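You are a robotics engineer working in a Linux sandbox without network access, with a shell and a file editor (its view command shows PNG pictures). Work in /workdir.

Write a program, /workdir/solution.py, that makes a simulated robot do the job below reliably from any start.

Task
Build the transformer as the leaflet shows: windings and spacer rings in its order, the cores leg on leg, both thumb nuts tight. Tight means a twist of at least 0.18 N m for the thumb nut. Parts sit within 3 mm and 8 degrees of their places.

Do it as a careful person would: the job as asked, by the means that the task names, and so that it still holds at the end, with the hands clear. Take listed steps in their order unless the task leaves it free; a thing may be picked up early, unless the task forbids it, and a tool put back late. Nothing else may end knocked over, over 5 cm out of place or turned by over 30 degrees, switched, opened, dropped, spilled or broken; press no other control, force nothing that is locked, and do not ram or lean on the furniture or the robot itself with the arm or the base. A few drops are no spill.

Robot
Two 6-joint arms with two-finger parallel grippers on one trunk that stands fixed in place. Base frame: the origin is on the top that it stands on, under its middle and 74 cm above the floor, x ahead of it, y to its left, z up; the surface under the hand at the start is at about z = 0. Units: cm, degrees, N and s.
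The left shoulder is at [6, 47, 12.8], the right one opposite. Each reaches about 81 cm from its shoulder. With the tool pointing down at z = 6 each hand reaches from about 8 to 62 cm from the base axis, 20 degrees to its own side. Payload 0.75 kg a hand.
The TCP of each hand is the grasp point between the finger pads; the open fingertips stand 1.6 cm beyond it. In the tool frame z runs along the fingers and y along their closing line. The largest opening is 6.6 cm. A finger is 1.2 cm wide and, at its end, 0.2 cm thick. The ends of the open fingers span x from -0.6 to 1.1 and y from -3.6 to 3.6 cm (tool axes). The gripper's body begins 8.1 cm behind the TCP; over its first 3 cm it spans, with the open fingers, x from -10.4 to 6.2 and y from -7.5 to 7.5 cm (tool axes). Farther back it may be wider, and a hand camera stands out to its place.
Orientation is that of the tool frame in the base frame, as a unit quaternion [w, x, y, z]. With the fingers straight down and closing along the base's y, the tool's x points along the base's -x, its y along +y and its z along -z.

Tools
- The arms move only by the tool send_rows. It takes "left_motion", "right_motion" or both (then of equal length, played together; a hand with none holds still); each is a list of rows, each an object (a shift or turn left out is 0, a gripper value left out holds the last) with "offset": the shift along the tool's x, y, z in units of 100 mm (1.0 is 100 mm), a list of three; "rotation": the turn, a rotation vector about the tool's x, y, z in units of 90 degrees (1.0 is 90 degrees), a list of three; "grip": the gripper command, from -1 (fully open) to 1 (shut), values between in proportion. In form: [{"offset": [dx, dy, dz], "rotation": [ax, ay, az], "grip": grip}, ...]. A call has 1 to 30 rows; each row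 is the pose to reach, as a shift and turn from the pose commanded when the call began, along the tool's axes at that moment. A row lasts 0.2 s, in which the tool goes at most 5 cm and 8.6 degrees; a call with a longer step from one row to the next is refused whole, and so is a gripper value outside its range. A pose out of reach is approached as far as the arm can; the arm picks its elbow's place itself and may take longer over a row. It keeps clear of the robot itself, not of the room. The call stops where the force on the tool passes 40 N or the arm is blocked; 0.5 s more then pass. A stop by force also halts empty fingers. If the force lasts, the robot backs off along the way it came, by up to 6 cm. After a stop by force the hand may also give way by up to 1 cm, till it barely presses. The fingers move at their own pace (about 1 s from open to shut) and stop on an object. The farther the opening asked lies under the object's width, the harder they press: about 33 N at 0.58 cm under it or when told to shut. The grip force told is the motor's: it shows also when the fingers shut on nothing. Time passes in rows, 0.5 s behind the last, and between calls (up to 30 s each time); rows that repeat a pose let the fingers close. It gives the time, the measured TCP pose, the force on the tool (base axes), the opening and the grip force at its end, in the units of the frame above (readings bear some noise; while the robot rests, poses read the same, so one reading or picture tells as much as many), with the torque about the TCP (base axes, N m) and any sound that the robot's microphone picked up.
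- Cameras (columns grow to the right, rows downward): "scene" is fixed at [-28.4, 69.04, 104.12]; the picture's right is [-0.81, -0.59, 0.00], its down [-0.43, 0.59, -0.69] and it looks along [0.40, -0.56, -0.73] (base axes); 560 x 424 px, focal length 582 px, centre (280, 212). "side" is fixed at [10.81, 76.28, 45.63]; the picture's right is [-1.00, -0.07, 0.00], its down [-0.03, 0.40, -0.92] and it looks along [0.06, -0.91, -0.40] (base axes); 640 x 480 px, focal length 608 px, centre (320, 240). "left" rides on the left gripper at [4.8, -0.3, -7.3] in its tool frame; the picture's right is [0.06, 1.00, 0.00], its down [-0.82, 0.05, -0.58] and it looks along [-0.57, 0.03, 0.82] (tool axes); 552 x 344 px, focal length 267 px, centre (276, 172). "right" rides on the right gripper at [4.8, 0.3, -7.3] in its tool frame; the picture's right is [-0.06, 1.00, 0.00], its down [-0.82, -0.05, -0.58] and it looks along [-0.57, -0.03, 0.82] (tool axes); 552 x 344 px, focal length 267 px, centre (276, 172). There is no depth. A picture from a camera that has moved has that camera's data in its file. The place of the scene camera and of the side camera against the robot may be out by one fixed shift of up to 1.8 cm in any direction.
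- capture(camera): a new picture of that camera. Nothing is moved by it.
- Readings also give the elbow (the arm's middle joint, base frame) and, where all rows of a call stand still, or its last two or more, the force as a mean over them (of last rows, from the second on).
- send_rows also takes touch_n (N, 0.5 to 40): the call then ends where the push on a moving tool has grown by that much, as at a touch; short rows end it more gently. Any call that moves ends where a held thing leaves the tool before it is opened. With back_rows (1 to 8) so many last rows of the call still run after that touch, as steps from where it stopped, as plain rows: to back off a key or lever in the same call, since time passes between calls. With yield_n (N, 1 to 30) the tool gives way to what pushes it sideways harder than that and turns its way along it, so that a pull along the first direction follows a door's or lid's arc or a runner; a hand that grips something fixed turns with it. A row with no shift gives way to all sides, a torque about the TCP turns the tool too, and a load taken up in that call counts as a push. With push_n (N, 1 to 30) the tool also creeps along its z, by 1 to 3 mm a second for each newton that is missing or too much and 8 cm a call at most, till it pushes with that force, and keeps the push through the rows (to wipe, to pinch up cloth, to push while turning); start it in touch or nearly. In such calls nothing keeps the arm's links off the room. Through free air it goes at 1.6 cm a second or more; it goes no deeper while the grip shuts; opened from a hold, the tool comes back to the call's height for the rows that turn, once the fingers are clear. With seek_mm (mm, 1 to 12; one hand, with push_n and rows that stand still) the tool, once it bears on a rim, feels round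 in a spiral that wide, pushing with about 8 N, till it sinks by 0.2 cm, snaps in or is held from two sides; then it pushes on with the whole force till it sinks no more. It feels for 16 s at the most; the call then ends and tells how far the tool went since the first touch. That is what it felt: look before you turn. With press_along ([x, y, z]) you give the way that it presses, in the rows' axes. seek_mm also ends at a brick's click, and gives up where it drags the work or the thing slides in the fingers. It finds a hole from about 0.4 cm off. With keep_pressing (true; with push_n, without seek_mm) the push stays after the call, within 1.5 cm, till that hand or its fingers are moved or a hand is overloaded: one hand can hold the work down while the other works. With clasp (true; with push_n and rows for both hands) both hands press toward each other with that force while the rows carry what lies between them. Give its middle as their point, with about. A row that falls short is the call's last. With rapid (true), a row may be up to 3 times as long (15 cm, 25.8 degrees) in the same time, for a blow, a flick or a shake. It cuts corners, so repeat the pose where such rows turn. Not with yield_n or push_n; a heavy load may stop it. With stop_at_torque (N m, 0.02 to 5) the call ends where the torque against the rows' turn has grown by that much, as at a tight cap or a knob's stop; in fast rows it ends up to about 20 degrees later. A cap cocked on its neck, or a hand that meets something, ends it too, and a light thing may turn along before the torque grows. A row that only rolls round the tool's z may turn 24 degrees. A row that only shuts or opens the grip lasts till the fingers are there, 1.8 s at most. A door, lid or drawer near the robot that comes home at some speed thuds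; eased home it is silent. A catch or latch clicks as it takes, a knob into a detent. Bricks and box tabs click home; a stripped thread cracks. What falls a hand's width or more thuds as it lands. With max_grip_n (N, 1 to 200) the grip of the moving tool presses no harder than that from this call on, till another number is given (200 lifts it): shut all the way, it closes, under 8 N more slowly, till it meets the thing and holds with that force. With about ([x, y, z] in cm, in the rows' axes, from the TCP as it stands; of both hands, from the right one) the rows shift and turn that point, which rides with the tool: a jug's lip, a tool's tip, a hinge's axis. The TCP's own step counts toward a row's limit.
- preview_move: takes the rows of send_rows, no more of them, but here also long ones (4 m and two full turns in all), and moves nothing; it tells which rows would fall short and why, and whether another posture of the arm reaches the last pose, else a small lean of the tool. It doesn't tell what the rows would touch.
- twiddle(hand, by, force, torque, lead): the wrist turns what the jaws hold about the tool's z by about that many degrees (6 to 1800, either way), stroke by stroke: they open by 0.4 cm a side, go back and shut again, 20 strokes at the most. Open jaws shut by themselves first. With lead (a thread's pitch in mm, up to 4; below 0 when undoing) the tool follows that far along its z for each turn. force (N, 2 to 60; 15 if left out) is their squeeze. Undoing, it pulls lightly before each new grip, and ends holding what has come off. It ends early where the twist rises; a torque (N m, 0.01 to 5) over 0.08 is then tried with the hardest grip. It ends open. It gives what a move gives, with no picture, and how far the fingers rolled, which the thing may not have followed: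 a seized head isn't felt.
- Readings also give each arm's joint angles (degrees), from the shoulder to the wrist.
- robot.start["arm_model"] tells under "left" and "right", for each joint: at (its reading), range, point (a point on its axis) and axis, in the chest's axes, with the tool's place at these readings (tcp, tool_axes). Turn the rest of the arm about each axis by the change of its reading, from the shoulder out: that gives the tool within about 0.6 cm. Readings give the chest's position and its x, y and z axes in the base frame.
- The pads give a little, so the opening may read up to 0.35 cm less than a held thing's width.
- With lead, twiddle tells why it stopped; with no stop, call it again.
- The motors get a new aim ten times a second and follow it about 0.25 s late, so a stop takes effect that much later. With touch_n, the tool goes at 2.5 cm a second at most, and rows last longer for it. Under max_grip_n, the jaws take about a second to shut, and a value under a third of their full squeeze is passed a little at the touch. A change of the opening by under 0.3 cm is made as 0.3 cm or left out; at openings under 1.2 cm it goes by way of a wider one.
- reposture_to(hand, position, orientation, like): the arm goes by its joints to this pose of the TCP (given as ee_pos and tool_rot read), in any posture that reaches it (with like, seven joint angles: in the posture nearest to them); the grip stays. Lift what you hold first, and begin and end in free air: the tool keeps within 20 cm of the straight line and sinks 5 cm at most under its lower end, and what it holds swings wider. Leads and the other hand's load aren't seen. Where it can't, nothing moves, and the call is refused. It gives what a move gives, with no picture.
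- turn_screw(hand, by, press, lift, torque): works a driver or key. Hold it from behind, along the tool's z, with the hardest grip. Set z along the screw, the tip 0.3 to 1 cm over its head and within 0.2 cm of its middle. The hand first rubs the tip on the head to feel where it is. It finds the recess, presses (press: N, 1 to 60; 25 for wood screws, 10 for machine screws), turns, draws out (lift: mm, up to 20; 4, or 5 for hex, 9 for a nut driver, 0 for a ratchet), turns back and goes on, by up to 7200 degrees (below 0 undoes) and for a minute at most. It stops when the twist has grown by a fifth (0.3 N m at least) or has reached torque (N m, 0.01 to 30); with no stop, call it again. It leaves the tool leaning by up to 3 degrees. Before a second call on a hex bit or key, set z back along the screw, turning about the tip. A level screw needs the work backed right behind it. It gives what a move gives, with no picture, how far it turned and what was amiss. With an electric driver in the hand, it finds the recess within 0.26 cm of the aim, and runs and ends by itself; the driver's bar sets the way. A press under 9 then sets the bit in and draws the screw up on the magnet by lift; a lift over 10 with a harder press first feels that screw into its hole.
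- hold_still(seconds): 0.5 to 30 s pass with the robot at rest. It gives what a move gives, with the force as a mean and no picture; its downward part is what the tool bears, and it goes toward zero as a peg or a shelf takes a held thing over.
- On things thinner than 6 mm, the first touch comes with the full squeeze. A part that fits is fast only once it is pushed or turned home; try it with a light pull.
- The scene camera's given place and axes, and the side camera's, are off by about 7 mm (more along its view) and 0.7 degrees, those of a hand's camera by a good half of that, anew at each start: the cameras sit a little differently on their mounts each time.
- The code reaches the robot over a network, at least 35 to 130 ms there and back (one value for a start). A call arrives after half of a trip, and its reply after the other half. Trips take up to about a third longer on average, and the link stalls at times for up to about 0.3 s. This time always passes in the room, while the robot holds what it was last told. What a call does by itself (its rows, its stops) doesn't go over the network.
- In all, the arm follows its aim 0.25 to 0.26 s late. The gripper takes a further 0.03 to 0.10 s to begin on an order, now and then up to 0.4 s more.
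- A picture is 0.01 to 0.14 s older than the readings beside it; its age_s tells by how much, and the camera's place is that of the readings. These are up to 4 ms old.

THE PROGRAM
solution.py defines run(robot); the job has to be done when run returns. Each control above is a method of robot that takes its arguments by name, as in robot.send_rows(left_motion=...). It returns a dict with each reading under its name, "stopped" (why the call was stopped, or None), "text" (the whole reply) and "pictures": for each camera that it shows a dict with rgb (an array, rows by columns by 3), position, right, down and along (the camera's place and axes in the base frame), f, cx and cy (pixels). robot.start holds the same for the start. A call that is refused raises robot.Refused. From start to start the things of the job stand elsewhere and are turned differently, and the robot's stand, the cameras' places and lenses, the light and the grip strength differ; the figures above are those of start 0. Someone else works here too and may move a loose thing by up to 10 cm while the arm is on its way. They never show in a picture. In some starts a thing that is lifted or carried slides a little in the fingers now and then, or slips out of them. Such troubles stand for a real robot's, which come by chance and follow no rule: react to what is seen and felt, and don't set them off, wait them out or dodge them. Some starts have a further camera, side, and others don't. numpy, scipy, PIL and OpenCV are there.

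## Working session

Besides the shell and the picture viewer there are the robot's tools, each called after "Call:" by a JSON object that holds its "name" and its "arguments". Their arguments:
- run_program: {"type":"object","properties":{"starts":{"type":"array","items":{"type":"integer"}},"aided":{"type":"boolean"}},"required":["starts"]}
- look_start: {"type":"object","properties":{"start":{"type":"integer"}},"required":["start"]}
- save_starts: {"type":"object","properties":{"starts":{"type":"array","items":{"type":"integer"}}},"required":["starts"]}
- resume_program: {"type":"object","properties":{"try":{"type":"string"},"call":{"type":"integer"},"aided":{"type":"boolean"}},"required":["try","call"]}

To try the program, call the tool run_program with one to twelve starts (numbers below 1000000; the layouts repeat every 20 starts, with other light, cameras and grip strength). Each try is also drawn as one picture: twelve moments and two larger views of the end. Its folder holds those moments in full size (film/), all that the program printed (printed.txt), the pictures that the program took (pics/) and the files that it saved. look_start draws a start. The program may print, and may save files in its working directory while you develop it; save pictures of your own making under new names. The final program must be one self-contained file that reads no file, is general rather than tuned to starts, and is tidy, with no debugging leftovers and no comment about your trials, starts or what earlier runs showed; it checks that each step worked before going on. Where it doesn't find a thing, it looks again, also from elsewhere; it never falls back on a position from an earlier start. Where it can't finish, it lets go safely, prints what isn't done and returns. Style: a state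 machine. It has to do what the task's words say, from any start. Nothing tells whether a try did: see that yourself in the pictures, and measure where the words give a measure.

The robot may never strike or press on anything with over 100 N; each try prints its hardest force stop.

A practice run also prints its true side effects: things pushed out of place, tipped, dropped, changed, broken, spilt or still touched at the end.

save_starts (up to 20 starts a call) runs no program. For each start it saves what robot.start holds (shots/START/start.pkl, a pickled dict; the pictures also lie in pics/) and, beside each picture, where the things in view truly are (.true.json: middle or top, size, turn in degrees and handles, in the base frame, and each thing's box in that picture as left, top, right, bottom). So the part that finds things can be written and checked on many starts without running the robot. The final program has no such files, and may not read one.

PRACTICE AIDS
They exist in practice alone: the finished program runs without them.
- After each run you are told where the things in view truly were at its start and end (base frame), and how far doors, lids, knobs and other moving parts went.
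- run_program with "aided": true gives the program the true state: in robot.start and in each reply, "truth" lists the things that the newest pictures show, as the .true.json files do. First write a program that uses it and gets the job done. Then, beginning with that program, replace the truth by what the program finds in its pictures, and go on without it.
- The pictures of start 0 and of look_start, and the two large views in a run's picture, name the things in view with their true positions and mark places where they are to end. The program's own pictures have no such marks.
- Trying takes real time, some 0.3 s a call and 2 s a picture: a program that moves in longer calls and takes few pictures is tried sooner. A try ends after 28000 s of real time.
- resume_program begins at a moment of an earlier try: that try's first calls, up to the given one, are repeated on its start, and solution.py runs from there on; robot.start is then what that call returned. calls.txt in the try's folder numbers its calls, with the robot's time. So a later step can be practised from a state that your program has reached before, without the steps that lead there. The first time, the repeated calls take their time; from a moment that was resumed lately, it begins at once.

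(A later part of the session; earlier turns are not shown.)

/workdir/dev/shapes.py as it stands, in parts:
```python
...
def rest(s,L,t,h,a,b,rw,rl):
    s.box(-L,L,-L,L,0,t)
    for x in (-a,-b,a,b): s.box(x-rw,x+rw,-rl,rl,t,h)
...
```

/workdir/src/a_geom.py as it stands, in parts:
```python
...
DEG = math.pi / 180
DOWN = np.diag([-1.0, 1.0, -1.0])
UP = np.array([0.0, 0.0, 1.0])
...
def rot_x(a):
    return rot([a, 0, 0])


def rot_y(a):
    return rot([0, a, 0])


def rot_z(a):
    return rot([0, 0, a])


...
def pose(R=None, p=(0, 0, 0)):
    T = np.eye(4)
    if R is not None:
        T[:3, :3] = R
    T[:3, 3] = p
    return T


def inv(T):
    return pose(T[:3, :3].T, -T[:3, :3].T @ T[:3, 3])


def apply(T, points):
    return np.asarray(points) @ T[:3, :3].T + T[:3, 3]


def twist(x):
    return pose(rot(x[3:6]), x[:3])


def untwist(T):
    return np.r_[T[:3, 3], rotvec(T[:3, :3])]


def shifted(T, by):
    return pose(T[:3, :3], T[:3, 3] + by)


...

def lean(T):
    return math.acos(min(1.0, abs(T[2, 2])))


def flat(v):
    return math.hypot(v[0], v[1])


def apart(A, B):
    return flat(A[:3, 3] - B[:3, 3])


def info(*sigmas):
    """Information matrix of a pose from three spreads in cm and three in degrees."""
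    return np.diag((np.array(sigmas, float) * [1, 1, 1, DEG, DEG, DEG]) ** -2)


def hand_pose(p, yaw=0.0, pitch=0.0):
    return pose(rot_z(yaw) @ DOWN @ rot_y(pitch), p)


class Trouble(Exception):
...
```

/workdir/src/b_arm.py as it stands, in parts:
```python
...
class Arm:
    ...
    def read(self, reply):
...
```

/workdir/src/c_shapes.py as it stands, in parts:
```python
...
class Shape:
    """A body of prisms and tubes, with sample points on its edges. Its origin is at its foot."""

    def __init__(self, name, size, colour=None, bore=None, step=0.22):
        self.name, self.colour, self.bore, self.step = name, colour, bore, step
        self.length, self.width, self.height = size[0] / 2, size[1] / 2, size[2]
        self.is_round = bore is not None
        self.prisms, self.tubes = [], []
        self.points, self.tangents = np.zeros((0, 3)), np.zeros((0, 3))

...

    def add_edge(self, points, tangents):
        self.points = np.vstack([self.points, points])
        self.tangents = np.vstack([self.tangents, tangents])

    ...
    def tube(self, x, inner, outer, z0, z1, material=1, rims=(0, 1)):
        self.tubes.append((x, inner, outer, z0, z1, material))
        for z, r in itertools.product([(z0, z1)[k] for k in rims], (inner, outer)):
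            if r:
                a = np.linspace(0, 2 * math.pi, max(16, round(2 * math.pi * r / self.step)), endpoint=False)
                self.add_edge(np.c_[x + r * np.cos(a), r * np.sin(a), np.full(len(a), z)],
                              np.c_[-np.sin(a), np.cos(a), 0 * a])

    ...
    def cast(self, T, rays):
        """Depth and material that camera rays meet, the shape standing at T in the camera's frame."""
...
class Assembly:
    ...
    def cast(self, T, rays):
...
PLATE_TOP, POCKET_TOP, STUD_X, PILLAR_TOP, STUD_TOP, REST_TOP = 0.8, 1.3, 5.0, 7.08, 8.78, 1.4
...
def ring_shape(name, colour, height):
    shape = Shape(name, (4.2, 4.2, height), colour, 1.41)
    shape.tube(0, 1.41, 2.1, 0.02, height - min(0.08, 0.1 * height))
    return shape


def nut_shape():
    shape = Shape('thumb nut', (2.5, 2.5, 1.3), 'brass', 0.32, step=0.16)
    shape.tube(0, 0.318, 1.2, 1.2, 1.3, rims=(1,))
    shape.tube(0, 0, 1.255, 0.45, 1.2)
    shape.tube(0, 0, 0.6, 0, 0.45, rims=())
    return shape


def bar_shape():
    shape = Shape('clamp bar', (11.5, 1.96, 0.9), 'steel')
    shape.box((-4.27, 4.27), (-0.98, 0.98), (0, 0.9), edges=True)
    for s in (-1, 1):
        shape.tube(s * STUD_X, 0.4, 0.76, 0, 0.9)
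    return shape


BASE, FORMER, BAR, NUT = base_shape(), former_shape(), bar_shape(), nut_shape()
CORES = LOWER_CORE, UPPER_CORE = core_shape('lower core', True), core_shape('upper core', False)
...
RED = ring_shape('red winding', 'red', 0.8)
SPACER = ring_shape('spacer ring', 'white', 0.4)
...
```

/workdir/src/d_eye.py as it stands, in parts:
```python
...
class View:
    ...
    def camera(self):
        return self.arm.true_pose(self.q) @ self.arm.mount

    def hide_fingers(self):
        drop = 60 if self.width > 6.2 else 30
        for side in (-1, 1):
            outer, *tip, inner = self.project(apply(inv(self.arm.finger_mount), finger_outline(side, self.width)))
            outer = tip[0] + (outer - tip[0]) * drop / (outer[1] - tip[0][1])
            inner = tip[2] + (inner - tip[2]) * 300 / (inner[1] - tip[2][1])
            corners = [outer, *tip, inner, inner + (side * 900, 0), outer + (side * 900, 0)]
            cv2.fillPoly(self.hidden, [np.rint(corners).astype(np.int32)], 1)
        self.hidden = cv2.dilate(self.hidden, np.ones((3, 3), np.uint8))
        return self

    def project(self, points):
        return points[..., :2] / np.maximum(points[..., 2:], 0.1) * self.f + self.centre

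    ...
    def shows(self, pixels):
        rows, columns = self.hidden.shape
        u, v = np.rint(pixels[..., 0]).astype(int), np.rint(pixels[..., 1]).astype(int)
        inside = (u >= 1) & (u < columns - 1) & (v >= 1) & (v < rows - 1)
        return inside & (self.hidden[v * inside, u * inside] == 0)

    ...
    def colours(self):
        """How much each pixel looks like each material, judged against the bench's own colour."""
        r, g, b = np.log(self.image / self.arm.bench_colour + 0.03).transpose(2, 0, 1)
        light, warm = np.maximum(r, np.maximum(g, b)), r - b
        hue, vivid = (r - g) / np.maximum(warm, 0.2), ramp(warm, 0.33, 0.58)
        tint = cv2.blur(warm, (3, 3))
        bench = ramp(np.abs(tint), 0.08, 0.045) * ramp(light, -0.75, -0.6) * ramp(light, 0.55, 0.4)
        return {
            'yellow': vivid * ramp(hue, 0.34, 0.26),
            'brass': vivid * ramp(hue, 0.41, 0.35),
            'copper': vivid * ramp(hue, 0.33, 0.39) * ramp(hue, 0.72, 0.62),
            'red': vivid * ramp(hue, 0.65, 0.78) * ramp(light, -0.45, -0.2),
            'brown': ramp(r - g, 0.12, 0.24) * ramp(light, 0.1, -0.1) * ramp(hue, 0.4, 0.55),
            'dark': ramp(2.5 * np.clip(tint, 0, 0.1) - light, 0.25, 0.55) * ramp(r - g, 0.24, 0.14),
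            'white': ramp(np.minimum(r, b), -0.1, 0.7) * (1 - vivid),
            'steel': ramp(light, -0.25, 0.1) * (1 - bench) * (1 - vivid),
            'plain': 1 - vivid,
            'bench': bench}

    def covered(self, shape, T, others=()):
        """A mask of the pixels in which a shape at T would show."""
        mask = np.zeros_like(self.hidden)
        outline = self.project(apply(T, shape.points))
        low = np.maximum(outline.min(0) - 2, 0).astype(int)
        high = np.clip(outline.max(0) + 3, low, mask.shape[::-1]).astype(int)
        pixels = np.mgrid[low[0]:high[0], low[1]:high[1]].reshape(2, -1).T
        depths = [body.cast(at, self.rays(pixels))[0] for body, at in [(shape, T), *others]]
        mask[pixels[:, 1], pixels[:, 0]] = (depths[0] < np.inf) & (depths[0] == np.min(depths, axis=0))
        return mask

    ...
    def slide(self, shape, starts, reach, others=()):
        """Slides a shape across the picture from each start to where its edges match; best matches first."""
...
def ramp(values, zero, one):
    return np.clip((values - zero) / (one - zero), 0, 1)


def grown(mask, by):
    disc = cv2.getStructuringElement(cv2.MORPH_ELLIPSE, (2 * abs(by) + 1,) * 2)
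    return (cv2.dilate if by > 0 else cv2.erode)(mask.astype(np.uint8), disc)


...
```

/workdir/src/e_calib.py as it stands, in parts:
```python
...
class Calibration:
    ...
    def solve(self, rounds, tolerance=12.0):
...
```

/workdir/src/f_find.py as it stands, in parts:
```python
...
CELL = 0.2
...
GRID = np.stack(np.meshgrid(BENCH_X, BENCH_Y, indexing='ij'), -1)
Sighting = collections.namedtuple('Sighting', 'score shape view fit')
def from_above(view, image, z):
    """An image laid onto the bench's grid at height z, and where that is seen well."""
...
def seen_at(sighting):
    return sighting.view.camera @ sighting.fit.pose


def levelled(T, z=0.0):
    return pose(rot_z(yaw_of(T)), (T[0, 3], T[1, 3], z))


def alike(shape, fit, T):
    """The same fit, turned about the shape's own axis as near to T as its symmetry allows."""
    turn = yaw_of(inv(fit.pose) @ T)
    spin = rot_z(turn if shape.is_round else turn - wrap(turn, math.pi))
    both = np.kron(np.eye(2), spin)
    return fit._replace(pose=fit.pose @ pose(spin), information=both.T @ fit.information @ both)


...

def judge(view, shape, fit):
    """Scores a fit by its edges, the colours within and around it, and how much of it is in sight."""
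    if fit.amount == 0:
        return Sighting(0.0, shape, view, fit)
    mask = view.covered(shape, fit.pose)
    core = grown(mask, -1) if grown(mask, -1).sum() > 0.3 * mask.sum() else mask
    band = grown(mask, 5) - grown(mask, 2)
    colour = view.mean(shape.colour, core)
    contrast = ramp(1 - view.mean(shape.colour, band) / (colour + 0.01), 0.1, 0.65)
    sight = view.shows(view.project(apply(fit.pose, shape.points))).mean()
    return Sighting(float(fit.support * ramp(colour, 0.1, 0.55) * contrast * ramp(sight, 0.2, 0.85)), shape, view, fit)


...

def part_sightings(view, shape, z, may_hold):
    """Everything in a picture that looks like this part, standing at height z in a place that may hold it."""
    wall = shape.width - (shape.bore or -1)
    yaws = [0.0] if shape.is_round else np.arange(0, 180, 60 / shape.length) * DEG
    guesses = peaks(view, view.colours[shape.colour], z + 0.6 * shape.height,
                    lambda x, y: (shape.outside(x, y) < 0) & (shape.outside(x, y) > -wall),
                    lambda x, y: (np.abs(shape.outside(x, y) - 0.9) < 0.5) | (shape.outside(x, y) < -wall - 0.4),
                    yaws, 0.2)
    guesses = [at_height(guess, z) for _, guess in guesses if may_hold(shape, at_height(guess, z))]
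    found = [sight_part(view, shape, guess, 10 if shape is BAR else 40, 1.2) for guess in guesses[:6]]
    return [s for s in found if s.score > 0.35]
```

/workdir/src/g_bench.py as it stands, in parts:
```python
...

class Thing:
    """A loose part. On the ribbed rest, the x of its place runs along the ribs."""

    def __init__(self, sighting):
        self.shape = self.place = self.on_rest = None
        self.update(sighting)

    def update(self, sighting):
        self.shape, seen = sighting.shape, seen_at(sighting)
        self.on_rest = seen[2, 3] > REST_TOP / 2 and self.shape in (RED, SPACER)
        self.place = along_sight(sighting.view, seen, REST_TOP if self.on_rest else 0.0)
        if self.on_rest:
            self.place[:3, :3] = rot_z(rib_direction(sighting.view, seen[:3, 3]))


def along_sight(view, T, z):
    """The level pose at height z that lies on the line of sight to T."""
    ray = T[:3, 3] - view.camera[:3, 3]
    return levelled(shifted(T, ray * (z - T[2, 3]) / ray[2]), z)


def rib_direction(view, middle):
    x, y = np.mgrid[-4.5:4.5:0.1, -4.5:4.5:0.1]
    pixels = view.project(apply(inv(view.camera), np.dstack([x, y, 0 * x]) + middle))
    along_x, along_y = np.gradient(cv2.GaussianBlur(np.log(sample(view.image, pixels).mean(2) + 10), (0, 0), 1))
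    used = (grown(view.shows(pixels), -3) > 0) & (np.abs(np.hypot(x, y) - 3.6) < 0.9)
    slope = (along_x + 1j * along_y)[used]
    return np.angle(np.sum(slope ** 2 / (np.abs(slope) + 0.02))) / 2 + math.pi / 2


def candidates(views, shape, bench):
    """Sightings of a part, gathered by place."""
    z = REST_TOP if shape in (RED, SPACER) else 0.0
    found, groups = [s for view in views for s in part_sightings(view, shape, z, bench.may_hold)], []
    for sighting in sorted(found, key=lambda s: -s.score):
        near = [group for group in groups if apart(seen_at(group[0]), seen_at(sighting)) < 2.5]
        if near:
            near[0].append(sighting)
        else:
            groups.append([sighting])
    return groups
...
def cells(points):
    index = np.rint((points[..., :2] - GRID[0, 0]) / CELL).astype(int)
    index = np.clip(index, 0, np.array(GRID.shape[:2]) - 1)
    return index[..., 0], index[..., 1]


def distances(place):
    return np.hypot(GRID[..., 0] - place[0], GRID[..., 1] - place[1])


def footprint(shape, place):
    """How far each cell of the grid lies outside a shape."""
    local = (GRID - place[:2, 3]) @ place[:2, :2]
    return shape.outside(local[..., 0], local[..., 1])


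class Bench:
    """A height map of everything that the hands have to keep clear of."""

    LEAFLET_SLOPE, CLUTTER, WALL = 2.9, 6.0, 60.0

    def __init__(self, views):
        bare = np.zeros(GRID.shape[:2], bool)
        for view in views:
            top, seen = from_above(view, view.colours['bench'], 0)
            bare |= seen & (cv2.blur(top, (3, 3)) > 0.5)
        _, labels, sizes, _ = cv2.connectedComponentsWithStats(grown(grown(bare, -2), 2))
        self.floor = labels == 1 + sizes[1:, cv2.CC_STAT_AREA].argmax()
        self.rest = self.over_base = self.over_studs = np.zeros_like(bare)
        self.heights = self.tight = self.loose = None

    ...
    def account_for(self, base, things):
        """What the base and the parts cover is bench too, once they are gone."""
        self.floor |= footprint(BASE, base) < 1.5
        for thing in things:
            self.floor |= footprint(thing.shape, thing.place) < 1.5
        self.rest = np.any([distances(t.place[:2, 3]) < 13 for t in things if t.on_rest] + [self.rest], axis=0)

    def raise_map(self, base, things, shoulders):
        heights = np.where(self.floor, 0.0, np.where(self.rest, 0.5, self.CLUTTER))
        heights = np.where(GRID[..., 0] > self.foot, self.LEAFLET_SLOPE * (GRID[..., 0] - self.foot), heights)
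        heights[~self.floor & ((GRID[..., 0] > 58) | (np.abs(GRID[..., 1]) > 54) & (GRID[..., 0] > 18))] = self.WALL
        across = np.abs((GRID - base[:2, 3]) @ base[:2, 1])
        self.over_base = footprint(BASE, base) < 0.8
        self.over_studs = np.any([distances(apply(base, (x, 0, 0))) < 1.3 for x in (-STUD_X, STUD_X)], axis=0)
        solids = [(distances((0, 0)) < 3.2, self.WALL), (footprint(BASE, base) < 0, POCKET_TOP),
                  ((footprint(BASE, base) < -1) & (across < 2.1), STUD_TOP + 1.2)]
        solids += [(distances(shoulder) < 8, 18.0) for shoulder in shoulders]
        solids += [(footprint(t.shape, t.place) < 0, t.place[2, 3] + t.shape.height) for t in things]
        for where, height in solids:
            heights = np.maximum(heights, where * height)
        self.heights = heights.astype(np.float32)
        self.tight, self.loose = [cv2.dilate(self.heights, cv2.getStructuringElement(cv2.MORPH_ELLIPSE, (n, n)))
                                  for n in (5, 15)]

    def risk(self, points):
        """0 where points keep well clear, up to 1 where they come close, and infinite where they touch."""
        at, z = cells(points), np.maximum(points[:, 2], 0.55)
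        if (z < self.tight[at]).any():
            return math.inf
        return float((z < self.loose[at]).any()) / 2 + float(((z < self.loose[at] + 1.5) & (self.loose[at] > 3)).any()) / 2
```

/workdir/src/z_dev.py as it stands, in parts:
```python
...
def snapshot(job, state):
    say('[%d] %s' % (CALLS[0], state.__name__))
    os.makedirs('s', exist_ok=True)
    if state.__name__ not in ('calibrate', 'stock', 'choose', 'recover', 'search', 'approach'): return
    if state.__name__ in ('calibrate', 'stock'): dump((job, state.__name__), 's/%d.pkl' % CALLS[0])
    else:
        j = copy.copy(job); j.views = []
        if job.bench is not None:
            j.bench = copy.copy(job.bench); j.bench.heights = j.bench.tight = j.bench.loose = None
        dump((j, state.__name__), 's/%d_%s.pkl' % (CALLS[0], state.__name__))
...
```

```bash
cd /workdir && export OMP_NUM_THREADS=1 && python3 - <<'E'
import re
def sub(f,a,b,n=1):
    s=open(f).read();assert s.count(a)>=1,(f,a);s=s.replace(a,b) if n==0 else s.replace(a,b,n);open(f,'w').write(s)
f='src/a_geom.py'
sub(f,'''def lean(T):
    return math.acos(min(1.0, abs(T[2, 2])))
''','''def tilt_of(T):
    return math.acos(max(-1.0, min(1.0, T[2, 2])))


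def lean(T):
    return min(tilt_of(T), math.pi - tilt_of(T))


def turned(T, R, point):
    """T, turned by R (outer axes) about one of its own points."""
    return pose(R @ T[:3, :3], apply(T, point) - R @ T[:3, :3] @ point)
''')
sub(f,'''def info(*sigmas):
    """Information matrix of a pose from three spreads in cm and three in degrees."""
    return np.diag((np.array(sigmas, float) * [1, 1, 1, DEG, DEG, DEG]) ** -2)
''','''def info(*sigmas):
    """Information matrix of a pose from three spreads in cm and three in degrees."""
    return np.diag((np.array(sigmas, float) * [1, 1, 1, DEG, DEG, DEG]) ** -2)


def in_axes(information, R):
    both = np.kron(np.eye(2), R)
    return both.T @ information @ both
''')
f='src/c_shapes.py'
sub(f,'''    def __init__(self, name, size, colour=None, bore=None, step=0.22):
        self.name, self.colour, self.bore, self.step = name, colour, bore, step
        self.length, self.width, self.height = size[0] / 2, size[1] / 2, size[2]
        self.is_round = bore is not None
''','''    def __init__(self, name, size, colour=None, bore=None, step=0.22, reversible=False):
        self.name, self.colour, self.bore, self.step = name, colour, bore, step
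        self.length, self.width, self.height = size[0] / 2, size[1] / 2, size[2]
        self.is_round, self.reversible = bore is not None, reversible
        self.middle, self.over = UP * self.height / 2, pose(DOWN, UP * self.height)
''')
sub(f,'''    def add_edge(self''','''    def lowest(self, T):
        return apply(T, self.points)[:, 2].min()

    def add_edge(self''')
sub(f,"shape = Shape(name, (4.2, 4.2, height), colour, 1.41)","shape = Shape(name, (4.2, 4.2, height), colour, 1.41, reversible=True)")
sub(f,"shape = Shape('clamp bar', (11.5, 1.96, 0.9), 'steel')","shape = Shape('clamp bar', (11.5, 1.96, 0.9), 'steel', reversible=True)")
sub(f,"shape.tube(0, 0, 0.6, 0, 0.45, rims=())","shape.tube(0, 0.34, 0.72, 0, 0.45, rims=(0,))")
f='src/f_find.py'
sub(f,'''    both = np.kron(np.eye(2), spin)
    return fit._replace(pose=fit.pose @ pose(spin), information=both.T @ fit.information @ both)''','''    return fit._replace(pose=fit.pose @ pose(spin), information=in_axes(fit.information, spin))''')
s=open(f).read()
a=s.index('def judge(');b=s.index('def part_sightings')
s=s[:a]+'''def judge(view, shape, fit, others=()):
    """Scores a fit by its edges, the colours within and around it, and how much of it is in sight."""
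    mask = view.covered(shape, fit.pose, others)
    core = grown(mask, -1) if grown(mask, -1).sum() > 0.3 * mask.sum() else mask
    band = grown(mask, 5) - grown(mask, 2)
    for other, at in others:
        band = band * (1 - view.covered(other, at) * (other.colour in (shape.colour, None)))
    colour = view.mean(shape.colour, core)
    contrast = ramp(1 - view.mean(shape.colour, band) / (colour + 0.01), 0.1, 0.65)
    if shape.colour == 'dark':
        contrast = max(contrast, ramp(view.mean('light', band) - view.mean('light', core), 0.15, 0.6))
    sight = view.shows(view.project(apply(fit.pose, shape.points))).mean()
    return Sighting(float(fit.support * ramp(colour, 0.1, 0.55) * contrast * ramp(sight, 0.2, 0.85)), shape, view, fit)


def sight_part(view, shape, guess, turn, reach, others=()):
    """Fits a part that lies as guess says, but for a shift and a turn about the upright of up to turn degrees."""
    eye = inv(view.camera)
    scale = view.f / max((eye @ guess)[2, 3], 5)
    count = 0 if shape.is_round and lean(guess) < 0.1 else math.ceil(turn * DEG * shape.length * scale / 4)
    starts = [eye @ turned(guess, rot_z(k * turn * DEG / max(count, 1)), shape.middle) for k in range(-count, count + 1)]
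    spread = in_axes(info(1, 1, 0.25, 0.6, 0.6, 10) if lean(guess) < 0.1 else info(1, 1, 0.25, 2, 2, 6), guess[:3, :3])
    fits = [view.fit(shape, T, spread, others, (5, 3, 2, 2) if scale > 12 else (4, 2.5, 2))
            for T in view.slide(shape, starts, round(reach * scale), others)[:2]]
    return max([judge(view, shape, fit, others) for fit in fits], key=lambda s: s.score)


'''+s[b:]
open(f,'w').write(s)
f='src/d_eye.py'
sub(f,"""            'plain': 1 - vivid,
""","""            'plain': 1 - vivid,
            'light': light,
""")
sub(f,'''        pixels = np.mgrid[low[0]:high[0], low[1]:high[1]].reshape(2, -1).T
''','''        pixels = np.mgrid[low[0]:high[0], low[1]:high[1]].reshape(2, -1).T
''')
sub(f,'''    def hide_fingers(self):''','''    def among(self, scene):
        """Shapes with their poses in the base frame, as they stand in the camera's."""
        eye = inv(self.camera)
        return [(shape, eye @ place) for shape, place in scene]

    def hide_fingers(self):''')
E
cat > src/g_lost.py <<'E'


# ---------------------------------------------------------------- finding a part that has fallen

Location = collections.namedtuple('Location', 'score place sighting')
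CAMERA_SLOP = np.linalg.inv(info(0.08, 0.08, 0.08, 0.5, 0.5, 0.5))


def heaps(views, shape, bench, scene):
    """Spots where the pictures agree on the part's colour and nothing known has it, with their strength."""
    size, layers, levels = min(shape.width, 1.4) / CELL, [], (0.9, 2.5, 4.5, 6.5, 9)
    possible = grown(bench.floor | bench.rest, 8) > 0
    likenesses = [view.colours[shape.colour] * (1 - grown(np.any(
        [view.hidden] + [view.covered(other, at) for other, at in view.among(scene)
                         if other.colour == shape.colour and apart(view.camera @ at, bench.base) > 6], axis=0), 3))
                  for view in views]
    for z in levels:
        tops = [from_above(view, likeness.astype(np.float32), z) for view, likeness in zip(views, likenesses)]
        mean = (sum(top * seen for top, seen in tops) / (sum(seen for _, seen in tops) + 0.3)).astype(np.float32)
        blob = cv2.GaussianBlur(mean, (0, 0), size) - cv2.GaussianBlur(mean, (0, 0), 2.5 * size)
        layers.append(blob * possible * ((bench.loose > z - 1.8) & bench.over_base | (z < 2)))
    best, level = np.max(layers, axis=0), np.argmax(layers, axis=0)
    found = np.argwhere((best > 0.03) & (best == cv2.dilate(best, np.ones((21, 21), np.uint8))))
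    return [(best[a, b], np.r_[GRID[a, b], levels[level[a, b]]]) for a, b in found]


@functools.lru_cache(None)
def orientations(shape):
    """The ways in which a part may have come to lie."""
    if shape.is_round:
        return [rot_z(yaw) @ rot_y(tilt) for tilt in np.arange(0, 91 if shape.reversible else 181, 15) * DEG
                for yaw in np.linspace(0, 2 * math.pi, 1 + round(22 * math.sin(tilt)), endpoint=False)]
    faces = [np.eye(3), rot_x(90 * DEG)] + [DOWN, rot_y(90 * DEG)] * (shape is not BAR)
    leans = [np.eye(3)] + [turn(side * 22 * DEG) for turn in (rot_x, rot_y) for side in (-1, 1)]
    return [rot_z(yaw) @ tilt @ face for face in faces for tilt in leans
            for yaw in np.arange(0, 360 if face is faces[1] and shape is not BAR else 180, 40 / shape.length) * DEG]


def fit_to_all(views, shape, place, scene):
    """Fits one pose of a part to pictures from several sides."""
    others, size = [view.among(scene) for view in views], 1 / shape.length
    for shift, turn, reaches in ((1.0, 25 * size, (4, 2.5, 2)), (0.3, 12 * size, (3, 2)), (0.1, 3 * size, (2.5, 2))):
        starts = [inv(view.camera) @ place for view in views]
        if shift > 0.2:
            starts = [view.slide(shape, [T], math.ceil(shift * view.f / max(T[2, 3], 8)), near)[0]
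                      for view, T, near in zip(views, starts, others)]
        fits = [view.fit(shape, T, info(*[shift] * 3, *[turn] * 3), near, reaches)
                for view, T, near in zip(views, starts, others)]
        weights = [fit.support ** 4 * fit.information @ np.linalg.inv(np.eye(6) + CAMERA_SLOP @ fit.information)
                   for fit in fits]
        pull = sum(W @ untwist(inv(place) @ view.camera @ fit.pose) for W, view, fit in zip(weights, views, fits))
        place = place @ twist(np.linalg.solve(sum(weights) + info(2, 2, 2, 30, 30, 30), pull))
    sightings = [judge(view, shape, fit, near) for view, fit, near in zip(views, fits, others)]
    amounts = np.array([fit.amount for fit in fits])
    score = (amounts / (amounts.sum() + 1e-9)) @ [s.score for s in sightings] * ramp(amounts.sum(), 10, 50)
    return Location(score * ramp(shape.lowest(place), -1.5, -0.4), place, max(sightings, key=lambda s: s.score))


def locate(views, shape, middle, scene):
    """The pose of a part whose middle is near this point, in whatever way it lies."""
    scene = [(other, place) for other, place in scene if flat(place[:3, 3] - middle) < other.length + shape.length + 4]
    ball = middle + shape.length * np.vstack([np.eye(3), -np.eye(3)])
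    shown = [(view.shows(view.project(apply(inv(view.camera), ball))).mean() - 0.01 * flat(view.camera[:3, 3] - middle), view)
             for view in views]
    views = [view for share, view in sorted(shown, key=lambda item: -item[0])[:4] if share > 0.3]
    guesses = []
    for view in views[:2]:
        eye, others = inv(view.camera), view.among(scene)
        starts = [eye @ pose(R, middle - R @ shape.middle) for R in orientations(shape)]
        starts = view.slide(shape, starts, math.ceil(max(1.3, 0.6 * shape.length) * view.f / apply(eye, middle)[2]))
        fits = [view.fit(shape, T, info(1, 1, 1, 12, 12, 12), others, (4, 2.5, 2)) for T in starts[:12]]
        sightings = sorted([judge(view, shape, fit, others) for fit in fits], key=lambda s: -s.score)
        guesses += [seen_at(s) for k, s in enumerate(sightings) if s.score > 0.12 and
                    not any(same_way(shape, s.fit.pose, better.fit.pose) for better in sightings[:k])][:4]
    return max([fit_to_all(views, shape, guess, scene) for guess in guesses],
               key=lambda location: location.score, default=Location(0, None, None))


def same_way(shape, A, B, by=8 * DEG):
    """Whether two poses of a part have the same look, but for their places."""
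    R = A[:3, :3].T @ B[:3, :3]
    return ((abs(R[2, 2]) if shape.reversible else R[2, 2]) > math.cos(by)
            and (shape.is_round or abs(R[0, 0]) > math.cos(by)))
E
python3 - <<'E'
s=open('/workdir/src/g_bench.py').read()
a=s.index('class Thing:');b=s.index('def rib_direction')
s=s[:a]+'''class Thing:
    """A loose part. On the ribbed rest, the x of its place runs along the ribs."""

    def __init__(self, shape, place, view=None):
        self.shape, self.place, self.on_rest, self.inspected = shape, place, False, False
        if shape.reversible and place[2, 2] < 0:
            self.place = place = place @ shape.over
        if lean(place) < 6 * DEG and place[2, 2] > 0:
            self.on_rest = abs(place[2, 3] - REST_TOP) < 0.4 and shape.bore == SPACER.bore and view is not None
            self.place = levelled(place, REST_TOP if self.on_rest else place[2, 3])
            if self.on_rest:
                self.place[:3, :3] = rot_z(rib_direction(view, place[:3, 3]))
        elif shape.is_round:
            self.place = place @ pose(rot_z(math.atan2(place[2, 1], place[2, 0])))
        if shape.lowest(self.place) < 0.4:
            self.place = shifted(self.place, -UP * round(shape.lowest(self.place), 1))

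    @property
    def middle(self):
        return apply(self.place, self.shape.middle)

    def take_as(self, shape):
        """One core is the other one turned over."""
        if shape in CORES and self.shape in CORES and shape is not self.shape:
            self.shape, self.place = shape, self.place @ shape.over


def standing(sighting):
    """The thing in a sighting that stands upright on the bench or on the rest."""
    seen = seen_at(sighting)
    z = REST_TOP if seen[2, 3] > REST_TOP / 2 and sighting.shape in (RED, SPACER) else 0.0
    return Thing(sighting.shape, levelled(shifted(seen, along_sight(sighting.view, seen[:3, 3], z) - seen[:3, 3]), z), sighting.view)


def along_sight(view, point, z):
    """The point at height z that lies on the line of sight to another."""
    ray = point - view.camera[:3, 3]
    return point + ray * (z - point[2]) / ray[2]


'''+s[b:]
a=s.index('class Bench:')
s=s[:a]+'''def top_of(shape, place):
    """The cells of the grid around a shape, and the height of its top there."""
    corners = apply(place, [(x, y, z) for x in (-shape.length, shape.length) for y in (-shape.width, shape.width)
                            for z in (0, shape.height)])
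    window = tuple(slice(index.min(), index.max() + 1) for index in cells(corners))
    eye = pose(DOWN, place[:3, 3] * (1, 1, 0) + UP * 1000)
    rays = apply(inv(eye), np.dstack([GRID[window], 0 * GRID[window][..., 0]]).reshape(-1, 3)) / 1000
    return window, np.maximum(1000 - shape.cast(inv(eye) @ place, rays)[0], 0).reshape(GRID[window].shape[:2])


'''+s[a:]
a=s.index('    def raise_map');b=s.index('    def risk')
s=s[:a]+'''    def raise_map(self, base, scene, shoulders):
        heights = np.where(self.floor, 0.0, np.where(self.rest, 0.5, self.CLUTTER))
        heights = np.where(GRID[..., 0] > self.foot, self.LEAFLET_SLOPE * (GRID[..., 0] - self.foot), heights)
        heights[~self.floor & ((GRID[..., 0] > 58) | (np.abs(GRID[..., 1]) > 54) & (GRID[..., 0] > 18))] = self.WALL
        for place, radius, height in [((0, 0), 3.2, self.WALL)] + [(shoulder, 8, 18.0) for shoulder in shoulders]:
            heights = np.maximum(heights, (distances(place) < radius) * height)
        for shape, place in scene:
            window, top = top_of(shape, place)
            heights[window] = np.maximum(heights[window], top)
        self.base, self.over_base, self.heights = base, footprint(BASE, base) < 0.8, heights.astype(np.float32)
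        self.over_studs = np.any([distances(apply(base, (x, 0, 0))) < 1.3 for x in (-STUD_X, STUD_X)], axis=0)
        self.tight, self.near, self.loose = [
            cv2.dilate(self.heights, cv2.getStructuringElement(cv2.MORPH_ELLIPSE, (n, n))) for n in (5, 11, 15)]

'''+s[b:]
s=s.replace("self.heights = self.tight = self.loose = None","self.base = self.heights = self.tight = self.near = self.loose = None")
s=s.replace("""            self.floor |= footprint(thing.shape, thing.place) < 1.5
""","""            self.floor |= (footprint(thing.shape, thing.place) < 1.5) & (thing.place[2, 2] == 1)
""")
open('/workdir/src/g_bench.py','w').write(s)
E
sed -i 's/j.bench.heights = j.bench.tight = j.bench.loose = None/j.bench.heights = j.bench.tight = j.bench.loose = j.bench.near = None/' src/z_dev.py; cat src/e_calib.py | sed -n 5,58p
```

```text
class Calibration:
    """Finds the arms' errors from pictures of things that stand level and still.

    For each arm: six joint offsets, four joints' sag, and how the camera's mount is
    shifted along the fingers and tilted about their tips.
    """

    SPREAD = np.r_[np.array([1.0, 1.2, 1.2, 4.0, 2.5, 3.5, 0.06, 0.06, 0.08, 0.08]) * DEG, 0.15, 0.35 * DEG, 0.35 * DEG]

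    def __init__(self, arms):
        self.arms, self.marks, self.sightings = arms, [], []

    def new_mark(self, place):
        self.marks.append(place)
        return len(self.marks) - 1

    def add(self, sighting, mark):
        """Books a sighting, trusting it no more than the arm's readings and the shape's sizes deserve."""
        view = sighting.view
        fit = alike(sighting.shape, sighting.fit, inv(view.camera) @ self.marks[mark])
        ray = -inv(fit.pose)[:3, 3]
        size, tilt = (0.002, 0.1) if sighting.shape is BASE else (0.02, 3.0)
        modes = [np.r_[size * ray, 0, 0, 0]]
        for axis in np.eye(3):
            modes += [np.r_[0.04 * axis, 0, 0, 0], np.r_[np.cross(axis, ray), axis] * 0.08 * DEG,
                      np.r_[0, 0, 0, axis] * tilt * DEG]
        noise = np.array(modes).T @ np.array(modes)
        information = fit.information @ np.linalg.inv(np.eye(6) + noise @ fit.information)
        self.sightings.append((view.arm, view.q, fit.pose, information, mark))

    def solve(self, rounds, tolerance=12.0):
        each = len(self.SPREAD)
        first_mark = each * len(self.arms)
        for _ in range(rounds):
            prior = np.r_[np.tile(self.SPREAD, len(self.arms)) ** -2, np.full(3 * len(self.marks), 1e-2)]
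            H = np.diag(prior)
            b = -prior * np.r_[np.concatenate([arm.errors for arm in self.arms]), np.zeros(3 * len(self.marks))]
            for arm, q, seen, information, mark in self.sightings:
                place, tool = self.marks[mark], arm.true_pose(q)
                error = untwist(inv(tool @ arm.mount @ seen) @ place)
                joints = arm.chain.jacobian(q + arm.correction(q), place[:3, 3])
                lever = place[:3, 3] - apply(tool, TIPS)
                mount = [np.r_[tool[:3, 2], 0, 0, 0]] + [np.r_[np.cross(axis, lever), axis] for axis in tool[:3, :2].T]
                motions = np.column_stack([joints, (joints * arm.chain.weights(q))[:, 1:5], *mount])
                J = np.c_[-np.kron(np.eye(2), place[:3, :3].T) @ motions, np.eye(6)[:, [0, 1, 5]]]
                weight = information / (1 + error @ information @ error / tolerance)
                index = np.r_[each * self.arms.index(arm) + np.arange(each), first_mark + 3 * mark + np.arange(3)]
                H[np.ix_(index, index)] += J.T @ weight @ J
                b[index] -= J.T @ weight @ error
            change = np.linalg.solve(H, b)
            for k, arm in enumerate(self.arms):
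                arm.errors = arm.errors + change[each * k:each * (k + 1)]
            for k, (x, y, yaw) in enumerate(change[first_mark:].reshape(-1, 3)):
                self.marks[k] = self.marks[k] @ pose(rot_z(yaw), (x, y, 0))
```

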